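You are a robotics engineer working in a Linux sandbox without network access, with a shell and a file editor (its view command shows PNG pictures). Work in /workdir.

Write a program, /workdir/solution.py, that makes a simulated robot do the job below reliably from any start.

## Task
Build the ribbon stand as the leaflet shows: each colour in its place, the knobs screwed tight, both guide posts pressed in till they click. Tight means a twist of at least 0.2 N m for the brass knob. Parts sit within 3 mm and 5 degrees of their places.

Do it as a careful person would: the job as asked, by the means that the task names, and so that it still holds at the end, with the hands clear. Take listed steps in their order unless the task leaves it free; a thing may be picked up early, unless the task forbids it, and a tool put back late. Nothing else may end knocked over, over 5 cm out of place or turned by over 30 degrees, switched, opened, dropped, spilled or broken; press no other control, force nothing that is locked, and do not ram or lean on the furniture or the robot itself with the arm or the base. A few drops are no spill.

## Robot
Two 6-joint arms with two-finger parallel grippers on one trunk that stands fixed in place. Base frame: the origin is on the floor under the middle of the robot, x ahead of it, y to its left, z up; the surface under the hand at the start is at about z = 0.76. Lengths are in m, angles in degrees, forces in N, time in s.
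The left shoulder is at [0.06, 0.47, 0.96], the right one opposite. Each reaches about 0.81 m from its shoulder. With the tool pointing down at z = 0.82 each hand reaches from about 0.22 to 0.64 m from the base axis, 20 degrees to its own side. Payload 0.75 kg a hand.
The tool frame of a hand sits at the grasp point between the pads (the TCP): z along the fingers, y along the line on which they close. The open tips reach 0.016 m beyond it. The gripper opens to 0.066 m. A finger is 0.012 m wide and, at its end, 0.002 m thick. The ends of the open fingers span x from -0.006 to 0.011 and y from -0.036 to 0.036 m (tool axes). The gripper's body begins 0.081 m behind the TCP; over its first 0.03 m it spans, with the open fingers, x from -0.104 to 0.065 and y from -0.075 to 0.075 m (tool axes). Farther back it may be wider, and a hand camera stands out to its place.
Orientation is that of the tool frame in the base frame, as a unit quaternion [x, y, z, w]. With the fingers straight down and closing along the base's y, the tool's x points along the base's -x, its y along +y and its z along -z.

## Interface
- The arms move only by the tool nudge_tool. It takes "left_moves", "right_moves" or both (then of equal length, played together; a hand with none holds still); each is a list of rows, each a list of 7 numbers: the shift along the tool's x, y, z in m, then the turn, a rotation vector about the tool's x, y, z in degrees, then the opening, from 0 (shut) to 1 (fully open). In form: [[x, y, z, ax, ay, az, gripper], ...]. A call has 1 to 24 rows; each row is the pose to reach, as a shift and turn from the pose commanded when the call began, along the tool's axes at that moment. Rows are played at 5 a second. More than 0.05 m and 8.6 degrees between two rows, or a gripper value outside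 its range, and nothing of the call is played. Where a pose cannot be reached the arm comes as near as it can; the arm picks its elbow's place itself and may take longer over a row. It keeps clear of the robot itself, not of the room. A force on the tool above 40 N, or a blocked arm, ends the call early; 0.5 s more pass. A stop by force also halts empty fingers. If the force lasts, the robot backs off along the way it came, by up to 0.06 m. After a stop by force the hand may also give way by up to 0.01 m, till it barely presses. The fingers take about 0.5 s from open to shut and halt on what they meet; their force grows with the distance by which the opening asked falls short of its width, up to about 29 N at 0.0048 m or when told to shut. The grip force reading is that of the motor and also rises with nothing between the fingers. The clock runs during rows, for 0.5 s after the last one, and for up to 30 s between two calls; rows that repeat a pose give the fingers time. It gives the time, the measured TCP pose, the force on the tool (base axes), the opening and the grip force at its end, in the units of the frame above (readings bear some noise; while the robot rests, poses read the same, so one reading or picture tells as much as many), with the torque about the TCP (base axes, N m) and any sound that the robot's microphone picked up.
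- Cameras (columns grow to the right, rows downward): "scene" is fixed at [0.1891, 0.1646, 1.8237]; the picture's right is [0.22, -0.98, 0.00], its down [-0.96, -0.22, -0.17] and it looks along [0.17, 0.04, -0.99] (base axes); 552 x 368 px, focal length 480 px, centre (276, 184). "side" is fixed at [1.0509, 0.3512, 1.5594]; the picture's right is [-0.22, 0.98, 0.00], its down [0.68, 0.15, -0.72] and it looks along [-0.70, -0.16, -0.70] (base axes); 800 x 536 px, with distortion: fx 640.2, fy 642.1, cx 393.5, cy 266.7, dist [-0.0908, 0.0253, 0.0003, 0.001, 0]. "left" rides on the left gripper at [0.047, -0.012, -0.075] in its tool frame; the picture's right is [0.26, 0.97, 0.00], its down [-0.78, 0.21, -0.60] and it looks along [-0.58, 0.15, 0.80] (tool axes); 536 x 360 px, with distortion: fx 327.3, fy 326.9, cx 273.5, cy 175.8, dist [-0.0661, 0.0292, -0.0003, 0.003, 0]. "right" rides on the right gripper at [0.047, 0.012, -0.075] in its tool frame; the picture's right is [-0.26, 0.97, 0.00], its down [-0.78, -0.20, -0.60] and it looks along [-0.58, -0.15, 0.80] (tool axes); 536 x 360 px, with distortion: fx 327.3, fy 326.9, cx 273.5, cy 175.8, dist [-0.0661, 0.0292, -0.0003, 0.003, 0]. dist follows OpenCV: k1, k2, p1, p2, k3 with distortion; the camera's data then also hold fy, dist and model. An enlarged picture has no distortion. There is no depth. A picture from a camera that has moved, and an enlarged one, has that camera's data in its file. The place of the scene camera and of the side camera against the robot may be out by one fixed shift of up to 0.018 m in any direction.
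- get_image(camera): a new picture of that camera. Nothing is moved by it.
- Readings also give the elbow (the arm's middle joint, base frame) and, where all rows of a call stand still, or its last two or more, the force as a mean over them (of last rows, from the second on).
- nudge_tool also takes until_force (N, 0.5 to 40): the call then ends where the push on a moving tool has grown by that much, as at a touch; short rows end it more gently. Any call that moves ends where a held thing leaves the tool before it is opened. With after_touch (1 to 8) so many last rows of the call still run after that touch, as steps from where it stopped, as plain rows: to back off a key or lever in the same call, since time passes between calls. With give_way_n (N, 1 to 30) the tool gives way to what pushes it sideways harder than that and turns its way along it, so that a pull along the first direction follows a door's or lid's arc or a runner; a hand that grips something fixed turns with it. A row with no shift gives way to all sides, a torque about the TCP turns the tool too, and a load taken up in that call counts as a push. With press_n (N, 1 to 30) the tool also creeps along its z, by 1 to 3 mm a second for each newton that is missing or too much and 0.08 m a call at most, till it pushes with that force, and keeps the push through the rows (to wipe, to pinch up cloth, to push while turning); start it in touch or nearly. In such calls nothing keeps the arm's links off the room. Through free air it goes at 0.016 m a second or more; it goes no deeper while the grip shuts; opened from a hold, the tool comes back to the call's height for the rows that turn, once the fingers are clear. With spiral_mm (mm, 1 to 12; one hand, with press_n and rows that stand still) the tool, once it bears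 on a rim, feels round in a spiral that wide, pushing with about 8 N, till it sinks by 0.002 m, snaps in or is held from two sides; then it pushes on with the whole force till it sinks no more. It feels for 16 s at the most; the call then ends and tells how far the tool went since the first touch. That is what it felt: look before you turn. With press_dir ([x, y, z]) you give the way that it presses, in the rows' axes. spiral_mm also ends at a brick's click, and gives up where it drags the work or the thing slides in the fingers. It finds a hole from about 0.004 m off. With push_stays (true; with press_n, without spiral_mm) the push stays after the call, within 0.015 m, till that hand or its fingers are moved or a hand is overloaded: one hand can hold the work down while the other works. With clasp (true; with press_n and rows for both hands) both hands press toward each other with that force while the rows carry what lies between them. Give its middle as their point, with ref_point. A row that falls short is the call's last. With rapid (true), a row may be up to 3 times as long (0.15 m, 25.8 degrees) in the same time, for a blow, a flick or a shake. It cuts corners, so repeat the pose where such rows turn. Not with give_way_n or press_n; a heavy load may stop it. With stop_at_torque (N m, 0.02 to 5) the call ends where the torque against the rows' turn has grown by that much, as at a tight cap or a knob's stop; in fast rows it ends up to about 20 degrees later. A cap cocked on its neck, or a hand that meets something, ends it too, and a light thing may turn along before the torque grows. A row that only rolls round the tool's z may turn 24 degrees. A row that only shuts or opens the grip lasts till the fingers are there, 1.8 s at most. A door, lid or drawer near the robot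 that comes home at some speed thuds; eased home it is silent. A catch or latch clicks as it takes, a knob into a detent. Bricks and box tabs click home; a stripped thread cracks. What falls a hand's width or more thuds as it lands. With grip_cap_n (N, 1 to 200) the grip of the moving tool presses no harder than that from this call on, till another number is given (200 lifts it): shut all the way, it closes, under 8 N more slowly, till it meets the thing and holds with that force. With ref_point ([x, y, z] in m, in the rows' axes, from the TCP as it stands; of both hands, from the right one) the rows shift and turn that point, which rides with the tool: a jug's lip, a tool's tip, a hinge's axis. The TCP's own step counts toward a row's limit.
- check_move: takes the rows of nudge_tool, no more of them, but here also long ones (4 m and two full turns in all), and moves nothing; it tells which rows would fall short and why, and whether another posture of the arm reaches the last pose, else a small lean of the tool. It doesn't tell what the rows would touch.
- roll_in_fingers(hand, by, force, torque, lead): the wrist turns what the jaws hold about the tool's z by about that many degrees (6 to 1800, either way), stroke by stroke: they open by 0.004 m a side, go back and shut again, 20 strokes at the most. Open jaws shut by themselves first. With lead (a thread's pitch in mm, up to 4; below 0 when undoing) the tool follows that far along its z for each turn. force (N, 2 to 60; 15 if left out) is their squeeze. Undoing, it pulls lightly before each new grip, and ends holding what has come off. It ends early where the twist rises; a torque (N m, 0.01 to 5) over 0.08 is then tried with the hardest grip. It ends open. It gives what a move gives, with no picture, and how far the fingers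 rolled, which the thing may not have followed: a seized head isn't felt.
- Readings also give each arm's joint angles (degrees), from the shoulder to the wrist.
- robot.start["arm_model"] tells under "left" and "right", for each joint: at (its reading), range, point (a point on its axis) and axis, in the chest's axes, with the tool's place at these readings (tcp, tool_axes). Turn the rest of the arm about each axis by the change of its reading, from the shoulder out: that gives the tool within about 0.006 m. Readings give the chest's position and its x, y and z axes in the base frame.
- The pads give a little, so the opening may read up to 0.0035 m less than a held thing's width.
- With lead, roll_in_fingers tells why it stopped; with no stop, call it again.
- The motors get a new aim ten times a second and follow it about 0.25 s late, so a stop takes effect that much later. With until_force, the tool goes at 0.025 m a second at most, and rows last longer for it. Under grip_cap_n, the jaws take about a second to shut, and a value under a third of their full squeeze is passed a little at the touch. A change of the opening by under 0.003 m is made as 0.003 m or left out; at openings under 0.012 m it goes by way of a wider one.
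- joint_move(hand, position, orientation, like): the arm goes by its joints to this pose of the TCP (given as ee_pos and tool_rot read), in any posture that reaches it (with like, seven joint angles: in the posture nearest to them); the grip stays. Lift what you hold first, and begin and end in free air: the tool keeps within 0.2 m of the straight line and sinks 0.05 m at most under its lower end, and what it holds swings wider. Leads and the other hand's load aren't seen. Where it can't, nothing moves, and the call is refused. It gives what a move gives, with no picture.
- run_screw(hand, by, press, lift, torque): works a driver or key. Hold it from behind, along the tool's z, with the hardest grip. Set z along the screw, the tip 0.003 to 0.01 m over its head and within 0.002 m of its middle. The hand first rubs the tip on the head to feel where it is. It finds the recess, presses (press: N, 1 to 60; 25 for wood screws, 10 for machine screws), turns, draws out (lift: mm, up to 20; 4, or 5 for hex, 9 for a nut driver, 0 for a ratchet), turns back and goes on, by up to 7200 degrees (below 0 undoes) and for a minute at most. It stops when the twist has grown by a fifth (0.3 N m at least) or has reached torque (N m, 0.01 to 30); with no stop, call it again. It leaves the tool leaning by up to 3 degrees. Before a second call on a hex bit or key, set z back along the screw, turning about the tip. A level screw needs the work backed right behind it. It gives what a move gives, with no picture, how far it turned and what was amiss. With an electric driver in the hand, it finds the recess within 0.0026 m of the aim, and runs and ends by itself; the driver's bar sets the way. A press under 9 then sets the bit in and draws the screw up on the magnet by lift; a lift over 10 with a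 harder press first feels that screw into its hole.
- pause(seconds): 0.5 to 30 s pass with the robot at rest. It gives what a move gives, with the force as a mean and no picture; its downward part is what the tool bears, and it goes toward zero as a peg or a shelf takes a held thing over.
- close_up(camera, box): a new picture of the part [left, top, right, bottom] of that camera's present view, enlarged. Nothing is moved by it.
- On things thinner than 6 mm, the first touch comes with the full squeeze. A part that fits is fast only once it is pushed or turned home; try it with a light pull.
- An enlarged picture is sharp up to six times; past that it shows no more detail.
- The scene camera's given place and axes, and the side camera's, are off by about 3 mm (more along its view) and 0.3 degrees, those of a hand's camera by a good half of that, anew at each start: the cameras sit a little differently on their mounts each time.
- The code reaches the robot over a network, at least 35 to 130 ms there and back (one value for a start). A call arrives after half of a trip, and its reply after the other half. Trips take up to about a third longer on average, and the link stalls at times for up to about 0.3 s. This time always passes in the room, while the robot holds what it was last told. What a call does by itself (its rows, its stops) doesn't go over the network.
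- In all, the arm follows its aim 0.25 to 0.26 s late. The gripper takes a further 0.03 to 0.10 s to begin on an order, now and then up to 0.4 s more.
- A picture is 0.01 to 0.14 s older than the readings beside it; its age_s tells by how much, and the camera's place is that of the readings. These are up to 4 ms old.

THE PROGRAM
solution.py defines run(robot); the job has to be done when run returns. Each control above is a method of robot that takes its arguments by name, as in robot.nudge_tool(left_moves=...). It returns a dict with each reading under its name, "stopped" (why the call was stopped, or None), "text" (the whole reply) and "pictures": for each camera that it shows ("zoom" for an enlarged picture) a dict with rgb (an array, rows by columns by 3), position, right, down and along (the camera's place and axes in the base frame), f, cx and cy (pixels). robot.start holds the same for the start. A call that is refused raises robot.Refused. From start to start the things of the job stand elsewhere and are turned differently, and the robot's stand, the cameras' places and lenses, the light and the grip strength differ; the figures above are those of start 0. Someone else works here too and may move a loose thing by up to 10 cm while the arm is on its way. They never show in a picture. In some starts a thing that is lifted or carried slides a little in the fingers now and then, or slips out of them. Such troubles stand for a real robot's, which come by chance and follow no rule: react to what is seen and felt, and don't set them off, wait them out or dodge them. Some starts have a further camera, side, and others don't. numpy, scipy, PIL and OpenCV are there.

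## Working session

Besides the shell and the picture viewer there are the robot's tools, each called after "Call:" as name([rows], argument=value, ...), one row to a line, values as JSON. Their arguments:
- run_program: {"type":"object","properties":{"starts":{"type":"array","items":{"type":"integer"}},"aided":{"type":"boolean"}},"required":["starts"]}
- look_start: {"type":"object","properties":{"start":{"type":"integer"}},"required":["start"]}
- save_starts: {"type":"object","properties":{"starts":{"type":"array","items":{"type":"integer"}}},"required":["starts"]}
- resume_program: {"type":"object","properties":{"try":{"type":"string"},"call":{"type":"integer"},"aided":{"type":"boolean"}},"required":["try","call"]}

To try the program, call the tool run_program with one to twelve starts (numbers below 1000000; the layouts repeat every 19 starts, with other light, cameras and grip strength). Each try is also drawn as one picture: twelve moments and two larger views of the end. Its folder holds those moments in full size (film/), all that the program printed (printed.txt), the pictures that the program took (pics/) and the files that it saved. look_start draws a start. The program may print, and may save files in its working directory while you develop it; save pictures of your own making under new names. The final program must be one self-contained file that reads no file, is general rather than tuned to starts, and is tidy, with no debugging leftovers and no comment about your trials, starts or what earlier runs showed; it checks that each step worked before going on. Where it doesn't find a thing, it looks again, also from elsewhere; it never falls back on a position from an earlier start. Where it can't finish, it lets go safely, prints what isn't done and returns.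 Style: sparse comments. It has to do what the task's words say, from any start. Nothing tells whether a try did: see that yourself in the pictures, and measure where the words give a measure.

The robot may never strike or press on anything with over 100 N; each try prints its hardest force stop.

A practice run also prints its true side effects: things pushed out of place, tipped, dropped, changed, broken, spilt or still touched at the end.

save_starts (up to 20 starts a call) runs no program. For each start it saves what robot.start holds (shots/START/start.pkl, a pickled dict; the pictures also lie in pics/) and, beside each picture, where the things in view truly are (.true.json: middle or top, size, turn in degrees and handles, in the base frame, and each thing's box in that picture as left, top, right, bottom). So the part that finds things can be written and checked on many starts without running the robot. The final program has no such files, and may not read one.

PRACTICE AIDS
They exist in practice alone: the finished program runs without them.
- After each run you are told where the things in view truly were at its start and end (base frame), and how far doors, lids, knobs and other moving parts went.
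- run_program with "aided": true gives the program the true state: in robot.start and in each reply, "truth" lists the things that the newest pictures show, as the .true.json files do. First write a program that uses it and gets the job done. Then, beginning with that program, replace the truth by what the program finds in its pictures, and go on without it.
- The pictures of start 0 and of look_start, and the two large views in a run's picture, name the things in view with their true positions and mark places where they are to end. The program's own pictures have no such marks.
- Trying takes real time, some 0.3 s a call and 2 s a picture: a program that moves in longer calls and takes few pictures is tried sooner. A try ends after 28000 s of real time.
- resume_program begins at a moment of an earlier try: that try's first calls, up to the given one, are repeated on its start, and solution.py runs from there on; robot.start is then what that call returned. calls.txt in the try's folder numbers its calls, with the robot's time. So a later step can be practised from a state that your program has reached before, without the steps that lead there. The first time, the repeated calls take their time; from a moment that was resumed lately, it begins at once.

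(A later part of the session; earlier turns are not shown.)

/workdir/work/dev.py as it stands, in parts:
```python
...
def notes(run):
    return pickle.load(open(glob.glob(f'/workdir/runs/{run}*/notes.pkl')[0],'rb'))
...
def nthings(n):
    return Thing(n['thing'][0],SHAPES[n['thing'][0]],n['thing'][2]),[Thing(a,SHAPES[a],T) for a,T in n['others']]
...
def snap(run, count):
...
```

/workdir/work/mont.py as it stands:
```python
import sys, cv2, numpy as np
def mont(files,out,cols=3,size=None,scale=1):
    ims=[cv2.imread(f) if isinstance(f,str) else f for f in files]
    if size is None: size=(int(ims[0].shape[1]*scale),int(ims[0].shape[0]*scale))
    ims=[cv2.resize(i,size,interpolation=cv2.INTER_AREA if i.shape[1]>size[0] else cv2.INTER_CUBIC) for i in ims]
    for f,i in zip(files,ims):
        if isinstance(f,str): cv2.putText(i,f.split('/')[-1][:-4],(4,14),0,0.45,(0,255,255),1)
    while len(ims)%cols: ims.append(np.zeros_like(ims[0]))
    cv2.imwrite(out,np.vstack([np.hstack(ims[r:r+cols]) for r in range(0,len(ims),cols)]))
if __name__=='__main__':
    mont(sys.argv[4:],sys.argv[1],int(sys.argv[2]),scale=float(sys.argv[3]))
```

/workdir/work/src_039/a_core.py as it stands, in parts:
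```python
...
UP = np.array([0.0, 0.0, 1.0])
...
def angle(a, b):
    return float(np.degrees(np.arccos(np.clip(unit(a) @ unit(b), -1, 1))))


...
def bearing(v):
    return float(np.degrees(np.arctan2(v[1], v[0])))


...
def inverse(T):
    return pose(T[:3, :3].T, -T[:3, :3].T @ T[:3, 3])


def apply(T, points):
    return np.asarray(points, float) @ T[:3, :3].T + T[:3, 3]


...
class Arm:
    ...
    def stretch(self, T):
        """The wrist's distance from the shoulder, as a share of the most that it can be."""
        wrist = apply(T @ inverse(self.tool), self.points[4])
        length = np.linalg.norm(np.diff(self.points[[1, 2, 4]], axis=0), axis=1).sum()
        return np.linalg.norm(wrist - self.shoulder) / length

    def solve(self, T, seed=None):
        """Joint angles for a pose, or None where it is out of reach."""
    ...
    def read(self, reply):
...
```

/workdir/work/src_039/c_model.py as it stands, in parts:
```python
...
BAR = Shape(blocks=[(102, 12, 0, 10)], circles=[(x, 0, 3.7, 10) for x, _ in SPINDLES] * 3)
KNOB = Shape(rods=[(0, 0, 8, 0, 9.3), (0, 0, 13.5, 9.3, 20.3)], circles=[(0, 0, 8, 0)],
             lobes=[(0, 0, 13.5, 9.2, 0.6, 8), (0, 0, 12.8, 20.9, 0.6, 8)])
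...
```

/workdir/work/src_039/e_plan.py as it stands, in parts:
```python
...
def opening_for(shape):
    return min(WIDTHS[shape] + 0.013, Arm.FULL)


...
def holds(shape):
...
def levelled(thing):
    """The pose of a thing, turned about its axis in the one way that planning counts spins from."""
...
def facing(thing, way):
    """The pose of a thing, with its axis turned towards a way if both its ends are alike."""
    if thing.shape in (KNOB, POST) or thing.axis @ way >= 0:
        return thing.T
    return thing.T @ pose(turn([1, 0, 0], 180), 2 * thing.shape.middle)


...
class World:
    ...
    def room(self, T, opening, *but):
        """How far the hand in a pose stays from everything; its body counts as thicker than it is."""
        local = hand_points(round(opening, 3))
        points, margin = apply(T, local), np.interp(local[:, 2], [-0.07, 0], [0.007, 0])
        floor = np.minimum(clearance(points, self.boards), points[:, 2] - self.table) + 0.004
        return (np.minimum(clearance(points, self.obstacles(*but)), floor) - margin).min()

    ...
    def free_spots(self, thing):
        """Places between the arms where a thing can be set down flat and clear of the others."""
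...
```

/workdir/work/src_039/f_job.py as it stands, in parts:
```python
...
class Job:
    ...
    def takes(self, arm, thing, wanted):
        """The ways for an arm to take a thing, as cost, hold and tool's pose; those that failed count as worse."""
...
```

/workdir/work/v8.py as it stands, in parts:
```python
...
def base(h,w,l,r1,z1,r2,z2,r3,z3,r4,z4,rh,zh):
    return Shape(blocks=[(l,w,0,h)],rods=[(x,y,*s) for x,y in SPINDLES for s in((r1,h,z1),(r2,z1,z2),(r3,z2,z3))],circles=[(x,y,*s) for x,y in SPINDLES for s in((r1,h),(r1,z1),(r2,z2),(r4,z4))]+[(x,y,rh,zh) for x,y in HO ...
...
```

```bash
cd /workdir; cat src/c_model.py; cat work/devlog.py work/dev.py work/ed.py work/cases.py work/cont.py work/c3.py
```

```text
# ---------------------------------------------------------------- shapes

class Shape:
    """Solids and visible edges of a thing in its own frame, given in mm."""

    def __init__(self, rods=(), blocks=(), circles=(), lobes=()):
        self.rods = np.reshape(rods, (-1, 5)) / 1000  # x, y, radius, low, high
        self.blocks = np.reshape(blocks, (-1, 4)) / 1000  # half length, half width, low, high
        lines = [(np.zeros((0, 3)),) * 2]
        for x, y, radius, z, *wave in np.reshape(circles, (-1, 4)).tolist() + list(lobes):
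            count = int(max(16, 3 * radius))
            phase = (np.arange(count)[:, None] + [0, 0.01]) * 2 * np.pi / count
            reach = radius + (wave[0] * np.cos(wave[1] * phase) if wave else 0)
            points = np.stack([x + reach * np.cos(phase), y + reach * np.sin(phase), z + 0 * phase], -1) / 1000
            lines.append((points[:, 0], unit(points[:, 1] - points[:, 0])))
        self.hulls = [np.array(list(itertools.product((-a, a), (-b, b), ends))) for a, b, *ends in self.blocks]
        for corners in self.hulls:
            lines += [self.segment(p, q, 0.005) for p, q in itertools.combinations(corners, 2) if (p != q).sum() == 1]
        self.lines = [np.vstack(part) for part in zip(*lines)]
        self.hulls += [np.array([[x, y, z] + r * heading(k) for z in ends for k in range(0, 360, 15)])
                       for x, y, r, *ends in self.rods]
        self.points = np.vstack(self.hulls)
        self.low, self.high = self.points.min(0), self.points.max(0)
        self.middle, self.radius = (self.low + self.high) / 2, np.linalg.norm(self.high - self.low) / 2

    @staticmethod
    def segment(a, b, step):
        count = int(np.linalg.norm(b - a) / step) + 1
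        return a + (np.arange(count)[:, None] + 0.5) / count * (b - a), np.tile(unit(b - a), (count, 1))

    def edges(self, eye):
        """Points and directions of the edges, with the rods' outlines as seen from an eye."""
        lines = [self.lines]
        for x, y, radius, low, high in self.rods:
            way = eye - [x, y, 0]
            if np.hypot(*way[:2]) > 1.5 * radius:
                for side in (-1, 1):
                    foot = [x, y, 0] + radius * heading(
                        bearing(way) + side * np.degrees(np.arccos(radius / np.hypot(*way[:2]))))
                    lines.append(self.segment(foot + UP * low, foot + UP * high, 0.002))
        return [np.vstack(part) for part in zip(*lines)]

    def distance(self, points):
        x, y, z = np.moveaxis(points, -1, 0)
        solids = [(np.hypot(x - a, y - b) - r, np.maximum(low - z, z - high)) for a, b, r, low, high in self.rods]
        solids += [(np.abs(x) - a, np.abs(y) - b, np.maximum(low - z, z - high)) for a, b, low, high in self.blocks]
        return np.min([np.sqrt(sum(np.maximum(d, 0) ** 2 for d in sides)) + np.minimum(np.max(sides, 0), 0)
                       for sides in solids], 0)


def reel_shape(height):
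    return Shape(rods=[(0, 0, 28, 0, 1.5), (0, 0, 26.3, 1.5, height - 1.5), (0, 0, 28, height - 1.5, height)],
                 circles=[(0, 0, 28, 0), (0, 0, 28, height), (0, 0, 13.7, height), (0, 0, 8.65, height)])


# The base's y points from the row of holes to the row of spindles.
SPINDLES = [(-82, 18), (0, 18), (82, 18)]
HOLES = [(-41, -40), (41, -40)]
BASE = Shape(blocks=[(125, 60, 0, 22)],
             rods=[(x, y, *size) for x, y in SPINDLES for size in ((8, 22, 78.6), (6.5, 78.6, 80.6), (2.9, 80.6, 96.3))],
             circles=[(x, y, *size) for x, y in SPINDLES for size in ((8, 22), (6.5, 80.6), (2, 97.3))]
             + [(x, y, 4.7, 21.8) for x, y in HOLES])
RING = Shape(rods=[(0, 0, 18, 0, 11)], circles=[(0, 0, 18, 0), (0, 0, 18, 11), (0, 0, 8.7, 11)])
WIDE_REEL, NARROW_REEL = reel_shape(29), reel_shape(16)
BAR = Shape(blocks=[(102, 12, 0, 10)], circles=[(x, 0, 3.7, 10) for x, _ in SPINDLES] * 3)
KNOB = Shape(rods=[(0, 0, 8, 0, 9.3), (0, 0, 13.5, 9.3, 20.3)], circles=[(0, 0, 8, 0)],
             lobes=[(0, 0, 13.5, 9.2, 0.6, 8), (0, 0, 12.8, 20.9, 0.6, 8)])
POST_BODY = Shape(rods=[(0, 0, 8, 11, 15), (0, 0, 6, 15, 52), (0, 0, 7.9, 52, 56.1)])
PEG = Shape(rods=[(0, 0, 4, 0.5, 10)], circles=[(0, 0, 3.1, 0)])
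POST = Shape(rods=[(0, 0, 4, 0.5, 11), *1000 * POST_BODY.rods],
             circles=[(0, 0, *size) for size in ((3.1, 0), (8, 11), (8, 15), (8, 15), (6.1, 15.1), (6.1, 51.9),
                                                 (7.9, 52), (7.1, 56.8))])
LONG_BOARD = Shape(blocks=[(140, 95, 0, 8)])
HOLDERS = [(-45, -70), (45, -70)]
HOLDER_PAIR = Shape(rods=[(x, y, 9, 8, 20) for x, y in HOLDERS])
SHORT_BOARD = Shape(blocks=[(115, 100, 0, 8)], rods=1000 * HOLDER_PAIR.rods,
                    circles=[(x, y, radius, 20) for x, y in HOLDERS for radius in (9, 4.6)])
LEAFLET = Shape(blocks=[(5, 220, 0, 310)])
PLATFORM = Shape(blocks=[(180, 610, 780, 835)], rods=[(60, y, 85, 835, 1000) for y in (-470, 470)])


class Thing:
    def __init__(self, name, shape, T=None):
        self.name, self.shape, self.T = name, shape, T

    @property
    def middle(self):
        return apply(self.T, self.shape.middle)

    @property
    def axis(self):
        return self.T[:3, 2]

    def at(self, T):
        return Thing(self.name, self.shape, T)


def clearance(points, things, enough=0.02):
    """The distance of each point from the nearest thing, up to a distance that is enough."""
    result = np.full(points.shape[:-1], enough)
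    for thing in things:
        local = apply(inverse(thing.T), points)
        near = ((local > thing.shape.low - enough) & (local < thing.shape.high + enough)).all(-1)
        if near.any():
            result[near] = np.minimum(result[near], thing.shape.distance(local[near]))
    return result


# ---------------------------------------------------------------- fitting shapes to pictures

SIGHT = np.r_[np.geomspace(0.0008, 0.025, 18), np.arange(0.03, 0.2, 0.006)]


class Evidence:
    """The colour steps that pictures show across a thing's visible edges. Moves are in mm and degrees."""

    def __init__(self, thing, pictures, others, reach):
        self.depth = max(6, int(reach))
        parts = [self.gather(thing, picture, others, reach) for picture in pictures]
        self.slopes, self.offsets, self.strengths = (np.vstack(part) for part in zip(*parts))
        self.count = len(self.slopes)

    def gather(self, thing, picture, others, reach):
        points, ways = thing.shape.edges(apply(inverse(thing.T), picture.eye))
        points, ways = apply(thing.T, points), ways @ thing.T[:3, :3].T
        rays = unit(picture.eye - points)
        sight = points[:, None] + SIGHT[:, None] * rays[:, None]
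        pixels = picture.project(points)
        seen = picture.shows(pixels, 4) & (np.abs((rays * ways).sum(1)) < 0.95)
        seen[seen] = clearance(sight[seen], [thing, *others], 0.001).min(1) > -0.0002
        seen &= ~picture.screened(points)
        if not seen.any():
            return np.zeros((0, 6)), np.zeros((0, self.depth)), np.zeros((0, self.depth))
        points, ways, rays, pixels = points[seen], ways[seen], rays[seen], pixels[seen]
        across = unit(np.cross(rays, ways))
        along = unit(picture.project(points + 0.001 * ways) - pixels)
        normal = along[:, ::-1] * [1, -1]
        scale = ((picture.project(points + 0.001 * across) - pixels) * normal).sum(1)
        step = max(0.5, np.median(np.abs(scale)) / 8)
        half = int(reach * np.median(np.abs(scale)) / step) + 6
        spots = pixels[:, None] + step * np.arange(-half, half + 1)[:, None] * normal[:, None]
        profile = np.mean([picture.sample(spots + 2 * k * step * along[:, None], picture.smooth)
                           for k in range(-2, 3)], 0)
        change = np.linalg.norm(profile[:, 2:] - profile[:, :-2], axis=2) / (profile[:, 1:-1].mean(2) + 30)
        clear = picture.sample(spots, picture.hidden) == 0
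        change *= ((clear | ~clear[:, half, None]) & picture.shows(spots, 3))[:, 1:-1]
        before, here, after = change[:, :-2], change[:, 1:-1], change[:, 2:]
        peaks = np.where((here > before) & (here >= after) & (before * after > 0), here, 0)
        offsets = np.arange(2 - half, half - 1) + (after - before) / np.maximum(4 * here - 2 * (before + after), 1e-6)
        best = np.argsort(-peaks, axis=1)[:, :self.depth]
        peaks, offsets = np.take_along_axis(peaks, best, 1), np.take_along_axis(offsets, best, 1)
        slopes = np.c_[across, np.cross(1000 * (points - thing.middle), across) * np.pi / 180]
        return slopes, offsets * step / scale[:, None], peaks ** 2 / (peaks ** 2 + 0.06 ** 2)

    def likeness(self, moves, blur):
        miss = self.offsets - (moves @ self.slopes.T)[..., None]
        return self.strengths * np.exp(-0.5 * np.minimum((miss / blur) ** 2, 50))

    def support(self, moves, blur=0.4):
        return self.likeness(moves, blur).max(-1).sum(-1) / max(self.count, 1)

    def settle(self, move, blurs, stiffness, home):
        for blur in np.repeat(blurs, 3):
            share = self.likeness(move, blur) * self.strengths
            share *= 0.1 / blur ** 2 / (share.sum(1, keepdims=True) + 0.15)
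            move = np.linalg.solve(self.slopes.T @ (self.slopes * share.sum(1, keepdims=True)) + stiffness,
                                   self.slopes.T @ (share * self.offsets).sum(1) + stiffness @ home)
        return move


def fit(thing, pictures, others, spread, axes=np.eye(3)):
    """The pose that suits the pictures best, and the share of its edges that they show (NaN if out of sight).

    spread tells how far off the thing's pose may be along and about the axes, in mm and degrees.
    """
    root = np.kron(np.eye(2), axes) * np.maximum(spread, 0.01)
    stiffness, first = np.linalg.inv(root @ root.T), thing
    random = np.random.default_rng(0)

    def moved(thing, move):
        R = rot(np.radians(move[3:]))
        return thing.at(pose(R, thing.middle + move[:3] / 1000 - R @ thing.middle) @ thing.T)

    def home(thing):
        return np.r_[1000 * (first.middle - thing.middle), np.degrees(rotvec(first.T[:3, :3] @ thing.T[:3, :3].T))]

    reach = min(2.5 * max(*spread[:3], 12 * thing.shape.radius * max(spread[3:])) + 1.5, 16)
    evidence, trials = Evidence(thing, pictures, others, reach), []
    guesses = random.normal(size=(int(150 * reach), 6)) @ root.T
    scores = np.concatenate([evidence.support(part, 0.9) for part in np.array_split(guesses, int(reach))])
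    for guess in [np.zeros(6), *guesses[np.argsort(-scores)[:int(reach / 2) + 2]]]:
        trial = moved(thing, evidence.settle(guess, [1.0, 0.6], stiffness, np.zeros(6)))
        if any(np.abs(home(trial) - home(other)).max() < 0.7 for _, other, _ in trials):
            continue
        for blurs in ([0.7, 0.5], [0.35, 0.25]):
            close = Evidence(trial, pictures, others, 2.5)
            move = close.settle(np.zeros(6), blurs, stiffness, home(trial))
            trial = moved(trial, move)
        support = close.support(move) if close.count >= 25 else np.nan
        trials.append((support - 0.004 * home(trial) @ stiffness @ home(trial), trial, support))
    _, best, support = max(trials, key=lambda trial: np.nan_to_num(trial[0], nan=-9))
    return best.T, support


def right_way_round(post, pictures, others):
    """The pose of a post, turned end for end if its peg shows at the other end: the rest looks alike both ways."""
    def showing(T):
        evidence = Evidence(Thing("peg", PEG, T), pictures, [*others, Thing("body", POST_BODY, post.T)], 2.5)
        return (evidence.support(np.zeros(6), 0.5) - 0.3) * evidence.count

    flipped = post.T @ pose(turn([1, 0, 0], 180), UP * 0.0673)
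    log("    peg %.1f %.1f" % (showing(post.T), showing(flipped)))  #dev
    return flipped if showing(flipped) > showing(post.T) + 2 else post.T


import pickle, time, traceback, os, re, io
np.set_printoptions(precision=2, suppress=True, linewidth=170)
LOG = open("log.txt", "w")
NOTES = []
DATA = []
def log(*a):
    print(*a, file=LOG, flush=True)
class Counted:
    def __init__(self, robot, count=0, start=None):
        self._r, self.count, self.start, self.Refused, self.time = robot, count, start or robot.start, robot.Refused, 0
    def __getattr__(self, name):
        f = getattr(self._r, name)
        def call(**k):
            self.count += 1
            reply = f(**k)
            self.time = reply.get("time_s", self.time)
            if name not in ("close_up", "get_image"):
                odd = [l for l in reply.get("text", "").split("\n") if l.strip() and not re.match(r"(left_|right_|time_s|chest |left joints|right joints)", l)]
                keys = {k: v for k, v in reply.items() if not re.match(r"(left_|right_|time_s|chest |text|pictures|stopped|truth|left joints|right joints)", k)}
                if odd or keys:
                    log("  HEARD", self.count, reply.get("time_s"), [l[:150] for l in odd], keys)
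            return reply
        return call
VERBOSE = [False]
def heard(arm, reply):
    pass
LEARN = []
def learned(arm, j, side, travel):
    LEARN.append((arm.name, j, side, travel, arm.reading, arm.reading[j] - arm.command[j]))
def played(arm):
    if arm.command is not None:
        DATA.append((arm.name, arm.robot.count, arm.robot.time, arm.reading, arm.command, arm.force, arm.reply[arm.name + "_ft_torque"], arm.T, arm.lag.copy()))
        if VERBOSE[0]: log("      ", arm.robot.count, "q", arm.reading, "lag", arm.reading - arm.command, "F", arm.force, np.round(1000 * arm.T[:3, 3], 1), "w %.1f" % (1000 * arm.width))
def note(what, picture, thing, T, support, others, arm=None):
    new = thing.at(T)
    R = arm.T[:3, :3] if arm else np.eye(3)
    d = (new.middle - thing.middle) @ R * 1000
    a = np.degrees(rotvec(T[:3, :3] @ thing.T[:3, :3].T)) @ R
    extra = ""
    if arm:
        G = inverse(arm.T) @ T
        extra = "G %s %s w %.1f" % (np.round(G[:3, 3] * 1000, 1), np.round(G[:3, 2], 3), arm.width * 1000)
    log("  #%d" % len(NOTES), what, "%.2f" % support, np.round(d, 1), np.round(a, 1), extra)
    NOTES.append(dict(what=what, jpg=cv2.imencode(".jpg", picture.rgb, [1, 93])[1], T=picture.T, f=picture.f, centre=picture.centre,
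                      hands=([(picture.arm.forward(picture.joints + picture.arm.offset), picture.opening)] if picture.arm else []) + picture.other_hands, thing=(thing.name, thing.T, T), others=[(o.name, o.T) for o in others]))
def keep(what, picture):
    log("  #%d" % len(NOTES), what)
    NOTES.append(dict(what=what, jpg=cv2.imencode(".jpg", picture.rgb, [1, 90])[1], T=picture.T, f=picture.f, centre=picture.centre, hands=[], thing=None, others=[]))
def finish():
    log("CPU", time.process_time())
    pickle.dump(NOTES, open("notes.pkl", "wb"))
    pickle.dump((DATA, LEARN), open("data.pkl", "wb"))
def named():
    G = globals()
    table = {n: v for n, v in G.items() if isinstance(v, Shape) or (isinstance(v, type) and n in ("Job", "Arm", "World", "Thing", "Hold", "Overhead", "Picture"))}
    table.update({"step%d" % k: s for k, s in enumerate(STEPS)})
    return table
def snapshot(job, label, *extra):
    table = {id(v): n for n, v in named().items()}
    table[id(job.robot)] = "robot"; table[id(job.reference)] = "reference"
    class P(pickle.Pickler):
        def persistent_id(self, o):
            return table.get(id(o))
        def reducer_override(self, o):
            if id(type(o)) in table:
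                d = {k: v for k, v in o.__dict__.items() if k not in ("smooth", "finger_faces", "hidden")}
                if "finder" in d: d["finder"] = None
                if "reply" in d: d["reply"] = {k: v for k, v in d["reply"].items() if k != "pictures"}
                return object.__new__, (type(o),), d
            return NotImplemented
    if not os.path.exists("ref.pkl"):
        r = job.reference
        pickle.dump(dict(start=job.robot.start, jpg=cv2.imencode(".jpg", r.rgb, [1, 97])[1], d={k: getattr(r, k) for k in ("given", "T", "f", "centre", "arm", "joints", "opening", "other_hands")}), open("ref.pkl", "wb"))
    b = io.BytesIO(); P(b).dump((job, extra))
    open("snap%d.pkl" % job.robot.count, "wb").write(b.getvalue())
    log("  SNAP", job.robot.count, label, job.robot.time, "cpu", round(time.process_time()))
def restore(robot, run, count):
    ref = pickle.load(open("/workdir/runs/%s/ref.pkl" % run, "rb"))
    r = Picture.__new__(Picture); r.__dict__.update(ref["d"]); r.rgb = cv2.imdecode(ref["jpg"], 1)
    table = named(); table.update(robot=Counted(robot, count, ref["start"]), reference=r)
    class U(pickle.Unpickler):
        def persistent_load(self, n):
            return table[n]
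    return U(open("/workdir/runs/%s/snap%d.pkl" % (run, count), "rb")).load()
import pickle,glob,sys,os
for f in sorted(glob.glob('/workdir/src/*.py')): exec(compile(open(f).read(),f,'exec'))
np.set_printoptions(precision=2,suppress=True,linewidth=170)
sys.path.insert(0,'/workdir/work')
from mont import mont
def P(t):
    p=Picture.__new__(Picture); p.rgb,p.T,p.f,p.centre=t[:4]; p.given=p.T; p.arm=None; p.other_hands=[]; return p
def gam(a,g=0.8): return (255*(a[:,:,::-1]/255.)**g).astype(np.uint8).copy()
def grid(p,o,u,v,w,h,s=12,name=''):
    a,b=np.meshgrid(np.arange(-w*s//2,w*s//2)/s,-np.arange(-h*s//2,h*s//2)/s)
    im=gam(p.sample(p.project(o+(a[...,None]*u+b[...,None]*v)/1000)))
    ov=im.copy()
    for k in range(-100,101,5):
        c=(0,255,255) if k==0 else (0,255,0)
        x=w*s//2+k*s; y=h*s//2-k*s
        cv2.line(ov,(x,0),(x,h*s),c,1); cv2.line(ov,(0,y),(w*s,y),c,1)
    im=cv2.addWeighted(im,0.7,ov,0.3,0); cv2.putText(im,name,(4,14),0,0.5,(0,255,255),1)
    return im
import time, json
class FakeRobot:
    def __init__(s,start): s.start=start
def unpack(d,arms):
    p=Picture.__new__(Picture); p.rgb=cv2.imdecode(d['png'],1); p.T,p.given,p.f,p.centre=d['T'],d['given'],d['f'],d['centre']
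    p.arm=arms.get(d['arm']); p.joints=d['joints']; p.opening=d['opening']; p.other_hands=[]; return p
def load(k,cal=True):
    f=glob.glob(f'/workdir/runs/01[01]_start{190+k}/data.pkl')[0]
    d=pickle.load(open(f,'rb')); r=FakeRobot(d['start'])
    arms={n:Arm(r,n) for n in('left','right')}; O=Overhead(r)
    pics=[unpack(p,arms) for p in d['pics']]
    z=None
    if cal:
        c=pickle.load(open(f'/workdir/work/cal{k}.pkl','rb'))
        for n,a in arms.items(): a.offset,a.mount,a.shift=c[n]
        O.T=c['O']; z=c['z']
        for p in pics: p.T=p.arm.camera_pose(p) if p.arm else O.T
    return arms,O,pics,d['truth'],z
def log(*a): print(*a)
def draw(p,things,others=(),scale=1,crop=None,g=0.8):
    im=gam(p.rgb,g)
    o=np.zeros(2)
    if crop:
        c=p.project(things[0].middle); h=int(crop*p.f/np.linalg.norm(p.eye-things[0].middle)); o=np.round(c-h).astype(int)
        im=cv2.warpAffine(im,np.float32([[1,0,-o[0]],[0,1,-o[1]]]),(2*h,2*h)); scale=scale/(2*h)
    im=cv2.resize(im,None,fx=scale,fy=scale,interpolation=cv2.INTER_CUBIC)
    for t in things:
        pts,w=t.shape.edges(apply(inverse(t.T),p.eye)); pts=apply(t.T,pts); rays=unit(p.eye-pts)
        sight=pts[:,None]+SIGHT[:,None]*rays[:,None]
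        seen=clearance(sight,[*things,*others],0.001).min(1)>-0.0002
        px=p.project(pts); hid=p.screened(pts)
        for q,hh in zip(px[seen],hid[seen]):
            if np.abs(q).max()<1e4: cv2.circle(im,tuple((((q-o+0.5)*scale-0.5)*16).astype(int).tolist()),16,(0,0,255) if hh else (0,255,0),-1,cv2.LINE_AA,4)
    return im
def heard(*a): pass
def note(*a): pass
SHAPES={**{n:v[0] for n,v in KINDS.items()},'leaflet':LEAFLET,'platform':PLATFORM}
def offline(k):
    arms,O,pics,truth,z=load(k)
    j=Job.__new__(Job); j.left,j.right=arms['left'],arms['right']; j.world=w=World(z); j.base_seen_from=None; j.held={j.left:None,j.right:None}; j.arms=(j.left,j.right); j.holds={}; j.failed=[]; j.finder=None; j.as_found=[1]; j.last_seen=[]
    for n,T in pickle.load(open(f'/workdir/work/world{k}.pkl','rb')):
        t=Thing(n,SHAPES[n],T)
        if n=='leaflet': w.fixed.append(t)
        elif 'board' in n: w.boards.append(t)
        elif n=='base': w.base=t
        else: w.loose.append(t)
    return j
def notes(run):
    return pickle.load(open(glob.glob(f'/workdir/runs/{run}*/notes.pkl')[0],'rb'))
def npic(n):
    p=P((cv2.imdecode(n['jpg'],1),n['T'],n['f'],n['centre'])); p.other_hands=n.get('hands',[]); return p
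def nthings(n):
    return Thing(n['thing'][0],SHAPES[n['thing'][0]],n['thing'][2]),[Thing(a,SHAPES[a],T) for a,T in n['others']]
def played(*a): pass
def snapshot(*a): pass
def keep(*a): pass
def learned(*a): pass
def refpic(run):
    ref = pickle.load(open(glob.glob("/workdir/runs/%s*/ref.pkl" % run)[0], "rb"))
    r = Picture.__new__(Picture); r.__dict__.update(ref["d"]); r.rgb = cv2.imdecode(ref["jpg"], 1); return r
def snap(run, count):
    ref = pickle.load(open(glob.glob("/workdir/runs/%s*/ref.pkl" % run)[0], "rb"))
    G = globals()
    table = {n: v for n, v in G.items() if isinstance(v, Shape) or (isinstance(v, type) and n in ("Job", "Arm", "World", "Thing", "Hold", "Overhead", "Picture"))}
    table.update({"step%d" % k: s for k, s in enumerate(STEPS)}); table.update(robot=FakeRobot(ref["start"]), reference=refpic(run))
    class U(pickle.Unpickler):
        def persistent_load(self, n): return table[n]
    return U(open(glob.glob("/workdir/runs/%s*/snap%d.pkl" % (run, count))[0], "rb")).load()[0]
import re
def sub(path, old, new, count=1):
    s=open(path).read(); assert old in s, (path, old[:60]); open(path,'w').write(s.replace(old,new,count))
def between(path, a, b, new):
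    s=open(path).read(); i=s.index(a); j=s.index(b,i); open(path,'w').write(s[:i]+new+s[j:])
A='src/a_core.py'; B='src/b_calib.py'; C='src/c_model.py'; D='src/d_find.py'; E='src/e_plan.py'; F='src/f_job.py'

CASES = [("027_start1925", 526, 815.2, 1), ("027_start1934", 440, 663.0, 1), ("027_start1927", 988, 1632.6, 1), ("027_start1920", 1186, 1935.7, 2), ("027_start1932", 958, 1540.1, 1)]

snapshot_ = snapshot
def run(robot):
    t0 = robot.start["time_s"]
    run_, call, _, steps = min(CASES, key=lambda r: abs(r[2] - t0))
    job, extra = restore(robot, run_, call)
    try:
        for k, seat in enumerate(STEPS[len(job.world.placed):][:steps]):
            job.insist(seat, 7 if k == 0 else 0)
            print("done", seat.name)
        job.let_go()
    except Exception:
        log(traceback.format_exc()); print(traceback.format_exc()[-600:])
    finish()
exec(open('/workdir/work/dev.py').read())
N=notes('037'); j=snap('027_start1932',958); w=j.world
t,o=nthings(N[11]); p=npic(N[11])
area=np.repeat(t.middle[:2],2)+np.array([-1,1,-1,1])*(t.shape.radius+0.035)
t0=time.time(); f=Finder(p,j.reference,w.table,area); c=j.candidates(f,'knob',True); print(time.time()-t0)
th=c[0][1]; print(th.axis)
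for s in ([4,4,3,5,5,12],[2,2,2,3,3,3]):
    th.T,sup=fit(th,[p],o,s); print(sup,th.middle*1000,th.axis)
cv2.imwrite('/workdir/work/a.png',draw(p,[th],o,scale=400,crop=0.035))
t0=time.time(); f=Finder(npic(N[0]),j.reference,w.table); c2=j.candidates(f,'knob',True,True); print(time.time()-t0, c2[0][1].axis)
w.loose.append(th)
class Done(Exception): pass
def pick(arm,thing,hold,tool): w.loose.remove(thing); j.tmp=thing; print(' pick',arm.name,hold.pitch,arm.stretch(tool)); return True
def set_down(arm,T,tool):
    t=j.tmp.at(T); w.loose.append(t); return t
j.pick,j.set_down,j.inspect_base=pick,set_down,lambda *a:None
j.fetch(STEPS[len(w.placed)])
```

```bash
cd /workdir; export OMP_NUM_THREADS=1; grep -n -A60 "SNAP 889" runs/039_start1968/log.txt | cut -c1-200 | head -120; ls runs/039_start1968 | head -60
```

```text
500:  SNAP 889 step 1482.5 cpu 65
501-  #151 fit base 0.82 [-0.9 -0.4 -2.7] [ 0.7  0.  -0.3] 
502-  #152 examined knob 0.17 [0.32 0.18 0.31] [347. 128. 859.] 0.00 [0. 0. 0.] [0. 0. 0.] 
503-  found guide post [('0.28', [310.0, -163.0, 774.0], '0.05'), ('0.20', [318.0, -146.0, 770.0], '-0.02'), ('0.19', [298.0, -184.0, 788.0], '0.99'), ('0.11', [307.0, -155.0, 796.0], '0.97'), ('0.00'
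504-    peg 11.4 -6.6
505-  #153 examined guide post 0.52 [0.52 0.56 0.49] [ 310. -163.  774.] 0.31 [0. 0. 0.] [0. 0. 0.] 
506-    peg 11.6 -6.6
507-  #154 examined guide post 0.52 [0.51 0.56 0.49] [ 310. -163.  774.] 0.31 [0. 0. 0.] [0. 0. 0.] 
508-    peg -7.0 2.4
509-  #155 examined guide post 0.33 [0.48 0.36 0.29] [ 312. -158.  765.] 0.33 [0. 0. 0.] [0. 0. 0.] 
510-    peg 0.2 -7.2
511-  #156 examined guide post 0.24 [0.4  0.19 0.3 ] [ 300. -184.  788.] 0.24 [0. 0. 0.] [0. 0. 0.] 
512-  found knob [('0.49', [335.0, 58.0, 772.0], '-0.04'), ('0.16', [452.0, 814.0, 772.0], '0.20')]
513-  found knob [('0.40', [336.0, 57.0, 772.0], '0.03'), ('0.03', [327.0, 76.0, 772.0], '0.49')]
514-  #157 examined knob 0.63 [0.67 0.58 0.67] [335.  58. 774.] 0.34 [0. 0. 0.] [0. 0. 0.] 
515-  #158 examined knob 0.65 [0.72 0.58 0.72] [335.  58. 774.] 0.34 [0. 0. 0.] [0. 0. 0.] 
516-  plan None inf
517-TROUBLE there is no way to take the knob
518-  #159 survey
519-  #160 fit base 0.79 [1.  0.1 1.2] [ 0.  -0.   0.3] 
520-STEP knob True
521-  SNAP 939 step 1584.9 cpu 80
522-  #161 fit base 0.82 [-1.2 -0.1 -1. ] [ 0.   0.1 -0.2] 
523-  #162 examined knob 0.16 [0.29 0.2  0.24] [347. 128. 858.] 0.00 [0. 0. 0.] [0. 0. 0.] 
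524-  found guide post [('0.30', [310.0, -163.0, 773.0], '0.06'), ('0.21', [297.0, -184.0, 788.0], '0.99'), ('0.18', [319.0, -148.0, 773.0], '0.07'), ('0.10', [311.0, -156.0, 797.0], '-0.99'), ('0.09'
525-    peg 10.7 -7.7
526-  #163 examined guide post 0.54 [0.53 0.56 0.53] [ 310. -163.  773.] 0.32 [0. 0. 0.] [0. 0. 0.] 
527-    peg 9.9 -7.8
528-  #164 examined guide post 0.54 [0.53 0.56 0.53] [ 311. -163.  773.] 0.32 [0. 0. 0.] [0. 0. 0.] 
529-    peg -0.9 -10.8
530-  #165 examined guide post 0.26 [0.43 0.19 0.33] [ 301. -184.  789.] 0.22 [0. 0. 0.] [0. 0. 0.] 
531-    peg -8.1 7.0
532-  #166 examined guide post 0.47 [0.48 0.49 0.45] [ 311. -163.  773.] 0.33 [0. 0. 0.] [0. 0. 0.] 
533-  found knob [('0.40', [336.0, 57.0, 772.0], '0.03'), ('0.03', [326.0, 77.0, 773.0], '0.55')]
534-  #167 examined knob 0.63 [0.7  0.56 0.7 ] [335.  58. 774.] 0.33 [0. 0. 0.] [0. 0. 0.] 
535-  #168 examined knob 0.63 [0.7  0.56 0.7 ] [335.  58. 773.] 0.33 [0. 0. 0.] [0. 0. 0.] 
536-  plan None inf
537-TROUBLE there is no way to take the knob
538-  #169 survey
539-  #170 fit base 0.79 [1.3 0.  1.1] [ 0.  -0.   0.2] 
540-STEP knob True
541-  SNAP 989 step 1683.1 cpu 91
542-  #171 fit base 0.81 [-1.1 -0.3 -1.1] [ 0.  -0.1 -0.2] 
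543-  #172 examined knob 0.15 [0.27 0.21 0.21] [347. 127. 857.] 0.00 [0. 0. 0.] [0. 0. 0.] 
544-  found guide post [('0.28', [310.0, -164.0, 774.0], '0.05'), ('0.19', [297.0, -185.0, 788.0], '1.00'), ('0.19', [317.0, -147.0, 771.0], '0.12'), ('0.10', [311.0, -155.0, 797.0], '-0.99'), ('0.09'
545-    peg 10.8 -9.0
546-  #173 examined guide post 0.52 [0.5  0.56 0.48] [ 310. -163.  773.] 0.33 [0. 0. 0.] [0. 0. 0.] 
547-    peg 11.2 -9.0
548-  #174 examined guide post 0.52 [0.49 0.55 0.49] [ 310. -163.  773.] 0.32 [0. 0. 0.] [0. 0. 0.] 
549-    peg 0.1 -6.6
550-  #175 examined guide post 0.24 [0.4  0.15 0.32] [ 299. -183.  788.] 0.24 [0. 0. 0.] [0. 0. 0.] 
551-    peg -3.7 -3.7
552-  #176 examined guide post 0.35 [0.48 0.33 0.37] [ 315. -148.  767.] 0.30 [0. 0. 0.] [0. 0. 0.] 
553-  found knob [('0.37', [336.0, 57.0, 772.0], '0.03'), ('0.04', [327.0, 78.0, 774.0], '0.65')]
554-  #177 examined knob 0.64 [0.69 0.61 0.68] [335.  58. 774.] 0.33 [0. 0. 0.] [0. 0. 0.] 
555-  #178 examined knob 0.63 [0.69 0.6  0.67] [335.  58. 774.] 0.33 [0. 0. 0.] [0. 0. 0.] 
556-  plan None inf
557-TROUBLE there is no way to take the knob
558-  #179 survey
559-  #180 fit base 0.79 [1.1 0.2 1.1] [ 0.  -0.   0.2] 
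560-STEP knob True
calls.txt
data.pkl
film
film.png
log.txt
notes.pkl
pics
printed.txt
ref.pkl
snap1039.pkl
snap1089.pkl
snap1139.pkl
snap1189.pkl
snap1239.pkl
snap1289.pkl
snap136.pkl
snap169.pkl
snap208.pkl
snap222.pkl
snap242.pkl
snap258.pkl
snap273.pkl
snap294.pkl
snap311.pkl
snap326.pkl
snap341.pkl
snap362.pkl
snap379.pkl
snap396.pkl
snap444.pkl
snap458.pkl
snap473.pkl
snap491.pkl
snap509.pkl
snap524.pkl
snap539.pkl
snap553.pkl
snap571.pkl
snap675.pkl
snap724.pkl
snap814.pkl
snap866.pkl
snap889.pkl
snap939.pkl
snap989.pkl
solution.py
```

```bash
cd /workdir; cat work/show.py work/show3.py; cat src/b_calib.py | head -60
```

```text
exec(open('/workdir/work/dev.py').read())
N=notes(sys.argv[1]); ims=[]
for i in sys.argv[2:]:
    n=N[int(i)]; p=npic(n)
    if n['thing']:
        t,o=nthings(n)
        im=draw(p,[t],o,scale=536/p.size[0]) if p.size[0]<1000 else draw(p,[t],o,scale=360,crop=0.15)
    else: im=cv2.resize(gam(p.rgb),(536,360),interpolation=cv2.INTER_AREA)
    pad=np.zeros((360,536,3),np.uint8); pad[:im.shape[0],:im.shape[1]]=im[:360,:536]; im=pad
    cv2.putText(im,f"{i} {n['what']}",(4,14),0,0.5,(0,255,255),1); ims.append(im)
c=3 if len(ims)>4 else 2 if len(ims)>1 else 1
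while len(ims)%c: ims.append(ims[0]*0)
cv2.imwrite('/workdir/work/a.png',np.vstack([np.hstack(ims[i:i+c]) for i in range(0,len(ims),c)]))
exec(open('/workdir/work/dev.py').read())
N=notes(sys.argv[1]); ims=[]
for i in sys.argv[3:]:
    n=N[int(i)]; p=npic(n); t,o=nthings(n)
    a=draw(p,[t],o,scale=400,crop=float(sys.argv[2]))
    far=Thing('x',t.shape,t.T); 
    c=p.project(t.middle); h=int(float(sys.argv[2])*p.f/np.linalg.norm(p.eye-t.middle)); oo=np.round(c-h).astype(int)
    b=cv2.resize(cv2.warpAffine(gam(p.rgb),np.float32([[1,0,-oo[0]],[0,1,-oo[1]]]),(2*h,2*h)),(400,400),interpolation=cv2.INTER_CUBIC)
    a=cv2.resize(a,(400,400)); cv2.putText(a,f"{i} {n['what']}",(4,14),0,0.5,(0,255,255),1); ims.append(np.vstack([a,b]))
cv2.imwrite('/workdir/work/a.png',np.hstack(ims))


# ---------------------------------------------------------------- overhead camera and calibration

class Overhead:
    def __init__(self, robot):
        self.robot = robot
        self.whole = Picture(robot.start["pictures"]["scene"])
        self.T = self.whole.given

    def enlarge(self, box):
        picture = Picture(self.robot.close_up(camera="scene", box=[int(v) for v in box])["pictures"]["zoom"])
        picture.T = self.T
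        return picture

    def look(self, point, zoom=6):
        self.whole.T = self.T
        half = self.whole.size / zoom / 2
        middle = np.clip(self.whole.project(point), half, self.whole.size - half)
        return self.enlarge(np.r_[np.round(middle - half), np.round(middle + half)])

    def survey(self, zoom=4):
        """The work area in one large picture, joined from enlarged ones."""
        self.whole = Picture(self.robot.get_image(camera="scene")["pictures"]["scene"])
        self.whole.T = self.T
        spots = Plan(self.whole, TABLE, WORK_AREA, 0.02).pixels.reshape(-1, 2)
        size = self.whole.size
        joined = Picture(self.robot.start["pictures"]["scene"])
        joined.T, joined.f, joined.centre = self.T, joined.f * zoom, (joined.centre + 0.5) * zoom - 0.5
        joined.rgb = np.zeros((size[1] * zoom, size[0] * zoom, 3), np.uint8)
        for column, row in itertools.product(range(zoom), repeat=2):
            low, high = size * [column, row] // zoom, size * [column + 1, row + 1] // zoom
            if not ((spots > low - 3) & (spots < high + 3)).all(1).any():
                continue
            tile = self.enlarge(np.r_[low, high])
            pixels = np.stack(np.meshgrid(*(np.arange(a * zoom, b * zoom) for a, b in zip(low, high))), -1)
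            source = np.clip((pixels - joined.centre) * tile.f / joined.f + tile.centre, 0, tile.size - 1)
            joined.rgb[low[1] * zoom:high[1] * zoom, low[0] * zoom:high[0] * zoom] = np.clip(
                tile.sample(source) * tile.gain_against(self.whole), 1, 255)
        return joined


def landmarks(picture):
    """Spots of texture on the table: their pixels, rough places and descriptors."""
    area = np.array(WORK_AREA) + [0.02, 0.05, 0, 0]
    if picture.arm:
        area = np.clip(np.repeat(picture.eye[:2], 2) + [-0.42, 0.42, -0.42, 0.42], area[[0, 0, 2, 2]], area[[1, 1, 3, 3]])
    plan = Plan(picture, TABLE, area, 0.0007)
    valid = plan.valid & ((plan.points - picture.eye) @ picture.T[:3, 2] > 0.05)
    valid &= picture.sample(plan.pixels, picture.hidden) == 0
    grey = np.log(cv2.cvtColor(plan.rgb, cv2.COLOR_RGB2GRAY).astype(np.float32) + 15)
    weight = valid.astype(np.float32)
    grey -= cv2.GaussianBlur(grey * weight, (0, 0), 20) / (cv2.GaussianBlur(weight, (0, 0), 20) + 1e-6)
    grey = np.clip(128 + 260 * grey * weight, 0, 255).astype(np.uint8)
    sift = cv2.SIFT_create(nfeatures=3000 if picture.arm else 12000, contrastThreshold=0.012)
    spots, descriptors = sift.detectAndCompute(grey, cv2.erode(valid.astype(np.uint8), np.ones((13, 13))))
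    if not spots:
        return np.zeros((0, 2)), np.zeros((0, 3)), np.zeros((0, 128), np.float32)
    places = plan.place([spot.pt for spot in spots])
    return picture.project(places), places, np.sqrt(descriptors / descriptors.sum(1, keepdims=True))
```

```bash
cd /workdir; export OMP_NUM_THREADS=1; python work/show.py 039_start1968 157 159; cat > work/c5.py <<'E'
exec(open('/workdir/work/dev.py').read())
N=notes('039_start1968'); j=snap('039_start1968',889); w=j.world
t,o=nthings(N[158]); print(t.middle*1000,t.axis)
w.loose.append(t)
print('base',w.base.T[:3,3]*1000,bearing(w.base.T[:3,0]), apply(inverse(w.base.T),t.middle)*1000)
for b in w.boards: print(b.name, apply(inverse(b.T),t.middle)*1000)
for arm in j.arms:
    print(arm.name,[(round(c,1),h.pitch) for c,h,_ in j.takes(arm,t,holds(KNOB))])
    for h in holds(KNOB):
        if abs(h.pitch)>=45:
            T=levelled(t); best=[]
            for spin in range(0,360,15):
                tool=h.tool(T,spin); lean=angle(tool[:3,2],-UP)
                if lean<51 and abs(tool[2,1])<0.43: best.append((spin,round(lean),round(arm.stretch(tool),3),arm.solve(tool) is not None,round(1000*w.room(tool,opening_for(KNOB),t),1)))
            print('  ',h.pitch,best)
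print([ (np.round(s*1000).tolist(),round(r,3)) for s,r in w.free_spots(t)][:10])
E
python work/c5.py
```

```text
[335.24  57.92 773.71] [-0.7   0.72  0.03]
base [401.41 196.99 761.02] -137.81552045413483 [142.54  58.62  11.19]
long board [-482.21   69.63   14.79]
short board [-63.98 127.8   13.65]
left []
   45 [(165, 46, np.float64(0.605), True, np.float64(-7.6)), (180, 44, np.float64(0.584), True, np.float64(-13.1)), (195, 46, np.float64(0.572), True, np.float64(-17.9))]
   -45 [(0, 44, np.float64(0.578), True, np.float64(-13.4)), (15, 46, np.float64(0.566), True, np.float64(-17.0)), (345, 46, np.float64(0.598), True, np.float64(-7.5))]
   90 [(165, 15, np.float64(0.845), True, np.float64(-6.3)), (180, 1, np.float64(0.824), True, np.float64(-10.0)), (195, 15, np.float64(0.812), True, np.float64(-14.4))]
   -90 [(0, 1, np.float64(0.815), False, np.float64(-10.5)), (15, 15, np.float64(0.802), False, np.float64(-14.2)), (345, 15, np.float64(0.835), True, np.float64(-6.2))]
   135 [(165, 48, np.float64(1.073), False, np.float64(-6.9)), (180, 46, np.float64(1.063), False, np.float64(-6.7)), (195, 48, np.float64(1.056), False, np.float64(-8.1))]
   -135 [(0, 46, np.float64(1.055), False, np.float64(-6.8)), (15, 48, np.float64(1.048), False, np.float64(-7.9)), (345, 48, np.float64(1.067), False, np.float64(-6.6))]
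right []
   45 [(165, 46, np.float64(1.03), False, np.float64(-7.6)), (180, 44, np.float64(1.084), False, np.float64(-13.1)), (195, 46, np.float64(1.14), False, np.float64(-17.9))]
   -45 [(0, 44, np.float64(1.088), False, np.float64(-13.4)), (15, 46, np.float64(1.142), False, np.float64(-17.0)), (345, 46, np.float64(1.036), False, np.float64(-7.5))]
   90 [(165, 15, np.float64(0.897), True, np.float64(-6.3)), (180, 1, np.float64(0.981), True, np.float64(-10.0)), (195, 15, np.float64(1.066), False, np.float64(-14.4))]
   -90 [(0, 1, np.float64(0.985), False, np.float64(-10.5)), (15, 15, np.float64(1.069), False, np.float64(-14.2)), (345, 15, np.float64(0.9), True, np.float64(-6.2))]
   135 [(165, 48, np.float64(0.877), True, np.float64(-6.9)), (180, 46, np.float64(0.938), True, np.float64(-6.7)), (195, 48, np.float64(1.001), False, np.float64(-8.1))]
   -135 [(0, 46, np.float64(0.938), True, np.float64(-6.8)), (15, 48, np.float64(1.003), False, np.float64(-7.9)), (345, 48, np.float64(0.876), True, np.float64(-6.6))]
[([275.0, 60.0, 759.0], np.float64(0.04)), ([275.0, 75.0, 759.0], np.float64(0.037)), ([275.0, 90.0, 759.0], np.float64(0.027)), ([275.0, 105.0, 759.0], np.float64(0.017)), ([290.0, 60.0, 759.0], np.float64(0.036)), ([290.0, 75.0, 759.0], np.float64(0.026)), ([290.0, 90.0, 759.0], np.float64(0.016)), ([305.0, 60.0, 759.0], np.float64(0.025)), ([305.0, 75.0, 759.0], np.float64(0.015)), ([320.0, -135.0, 767.0], np.float64(0.012))]
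```

View /workdir/work/a.png

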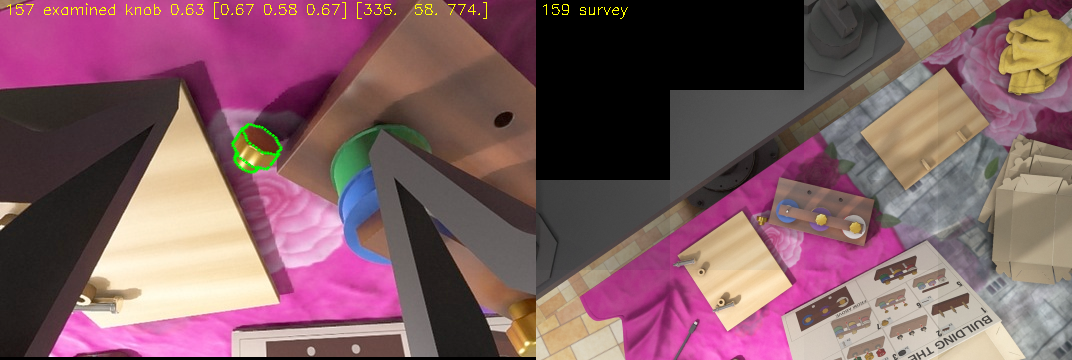

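```bash
cd /workdir; export OMP_NUM_THREADS=1; grep -n "examined top bar\|survey\|SNAP\|TROUBLE" runs/039_start1963/log.txt | cut -c1-160 | sed -n 18,40p
```

```text
220:  SNAP 430 step 679.6 cpu 44
230:  SNAP 450 fetched 703.9 cpu 45
242:  SNAP 471 step 728.7 cpu 45
252:  SNAP 489 fetched 756.9 cpu 46
269:TROUBLE the top bar is not in its place
270:  #95 survey
273:  SNAP 544 step 814.2 cpu 50
275:  #98 examined top bar 0.20 [0.31 0.24 0.21] [487. 205. 851.] 0.09 [0. 0. 0.] [0. 0. 0.] 
296:  #107 examined top bar 0.46 [0.52 0.51 0.41] [583. 220. 772.] 0.69 [0. 0. 0.] [0. 0. 0.] 
297:  #108 examined top bar 0.40 [0.52 0.43 0.36] [578. 195. 779.] 0.58 [0. 0. 0.] [0. 0. 0.] 
298:  #109 examined top bar 0.43 [0.56 0.58 0.29] [568. 247. 770.] 0.20 [0. 0. 0.] [0. 0. 0.] 
299:  #110 examined top bar 0.36 [0.36 0.51 0.21] [579. 219. 773.] 0.60 [0. 0. 0.] [0. 0. 0.] 
301:TROUBLE there is no way to take the top bar
302:  #111 survey
305:  SNAP 605 step 956.3 cpu 69
307:  #114 examined top bar 0.22 [0.3  0.23 0.27] [488. 206. 845.] 0.09 [0. 0. 0.] [0. 0. 0.] 
327:  #123 examined top bar 0.49 [0.53 0.51 0.48] [583. 220. 773.] 0.69 [0. 0. 0.] [0. 0. 0.] 
328:  #124 examined top bar 0.42 [0.54 0.43 0.41] [583. 200. 771.] 0.61 [0. 0. 0.] [0. 0. 0.] 
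329:  #125 examined top bar 0.36 [0.5  0.37 0.35] [581. 253. 780.] 0.64 [0. 0. 0.] [0. 0. 0.] 
330:  #126 examined top bar 0.29 [0.32 0.27 0.31] [590. 270. 767.] 0.66 [0. 0. 0.] [0. 0. 0.] 
332:TROUBLE there is no way to take the top bar
333:  #127 survey
336:  SNAP 660 step 1063.7 cpu 83
```

```bash
cd /workdir; export OMP_NUM_THREADS=1; python work/show.py 039_start1963 123 111; cat > work/c6.py <<'E'
exec(open('/workdir/work/dev.py').read())
N=notes('039_start1963'); j=snap('039_start1963',605); w=j.world
t,o=nthings(N[123]); print(t.middle*1000,t.T[:3,:3])
print('leaflet',w.fixed[1].T[:3,3]*1000, bearing(w.fixed[1].T[:3,0]))
print('ends in leaflet', [apply(inverse(w.fixed[1].T),apply(t.T,[x,0,0.005]))*1000 for x in(-.1,0,.1)])
print('ends in base', [apply(inverse(w.base.T),apply(t.T,[x,0,0.005]))*1000 for x in(-.1,0,.1)])
t.T=facing(t,UP)
for arm in j.arms:
  for h in holds(BAR):
    for spin in (0,180):
        tool=h.tool(levelled(t),spin); print(arm.name,h.pitch,spin,round(angle(tool[:3,2],-UP)),round(tool[2,1],2),round(arm.stretch(tool),3),round(1000*w.room(tool,0.037,t),1))
E
python work/c6.py | head -30
```

```text
[583.28 220.21 772.66] [[ 0.07 -0.85 -0.53]
 [ 1.    0.05  0.04]
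 [-0.01 -0.53  0.85]]
leaflet [602.34 198.83 760.19] -4.5
ends in leaflet [array([-23.46, -80.17,   1.6 ]), array([-24.14,  19.82,   0.46]), array([-24.82, 119.81,  -0.68])]
ends in base [array([ 92.49, 103.27,  13.58]), array([ -6.49, 117.45,  12.74]), array([-105.48,  131.62,   11.9 ])]
left 0 0 32 -0.53 0.786 -16.3
left 0 180 32 0.53 0.791 -16.4
left 0 0 32 -0.53 0.784 -14.3
left 0 180 32 0.53 0.789 -14.3
left 10 0 33 -0.53 0.764 -16.1
left 10 180 33 0.53 0.821 -16.6
left 10 0 33 -0.53 0.762 -16.0
left 10 180 33 0.53 0.819 -16.4
left -10 0 33 -0.53 0.815 -17.8
left -10 180 33 0.53 0.767 -16.0
left -10 0 33 -0.53 0.813 -15.7
left -10 180 33 0.53 0.765 -14.5
left 20 0 37 -0.53 0.752 -19.3
left 20 180 37 0.53 0.859 -16.0
left 20 0 37 -0.53 0.75 -18.3
left 20 180 37 0.53 0.857 -16.7
left -20 0 37 -0.53 0.852 -17.5
left -20 180 37 0.53 0.753 -17.5
left -20 0 37 -0.53 0.85 -15.7
left -20 180 37 0.53 0.751 -16.4
right 0 0 32 -0.53 1.344 -16.3
right 0 180 32 0.53 1.335 -16.4
right 0 0 32 -0.53 1.343 -14.3
right 0 180 32 0.53 1.334 -14.3
```

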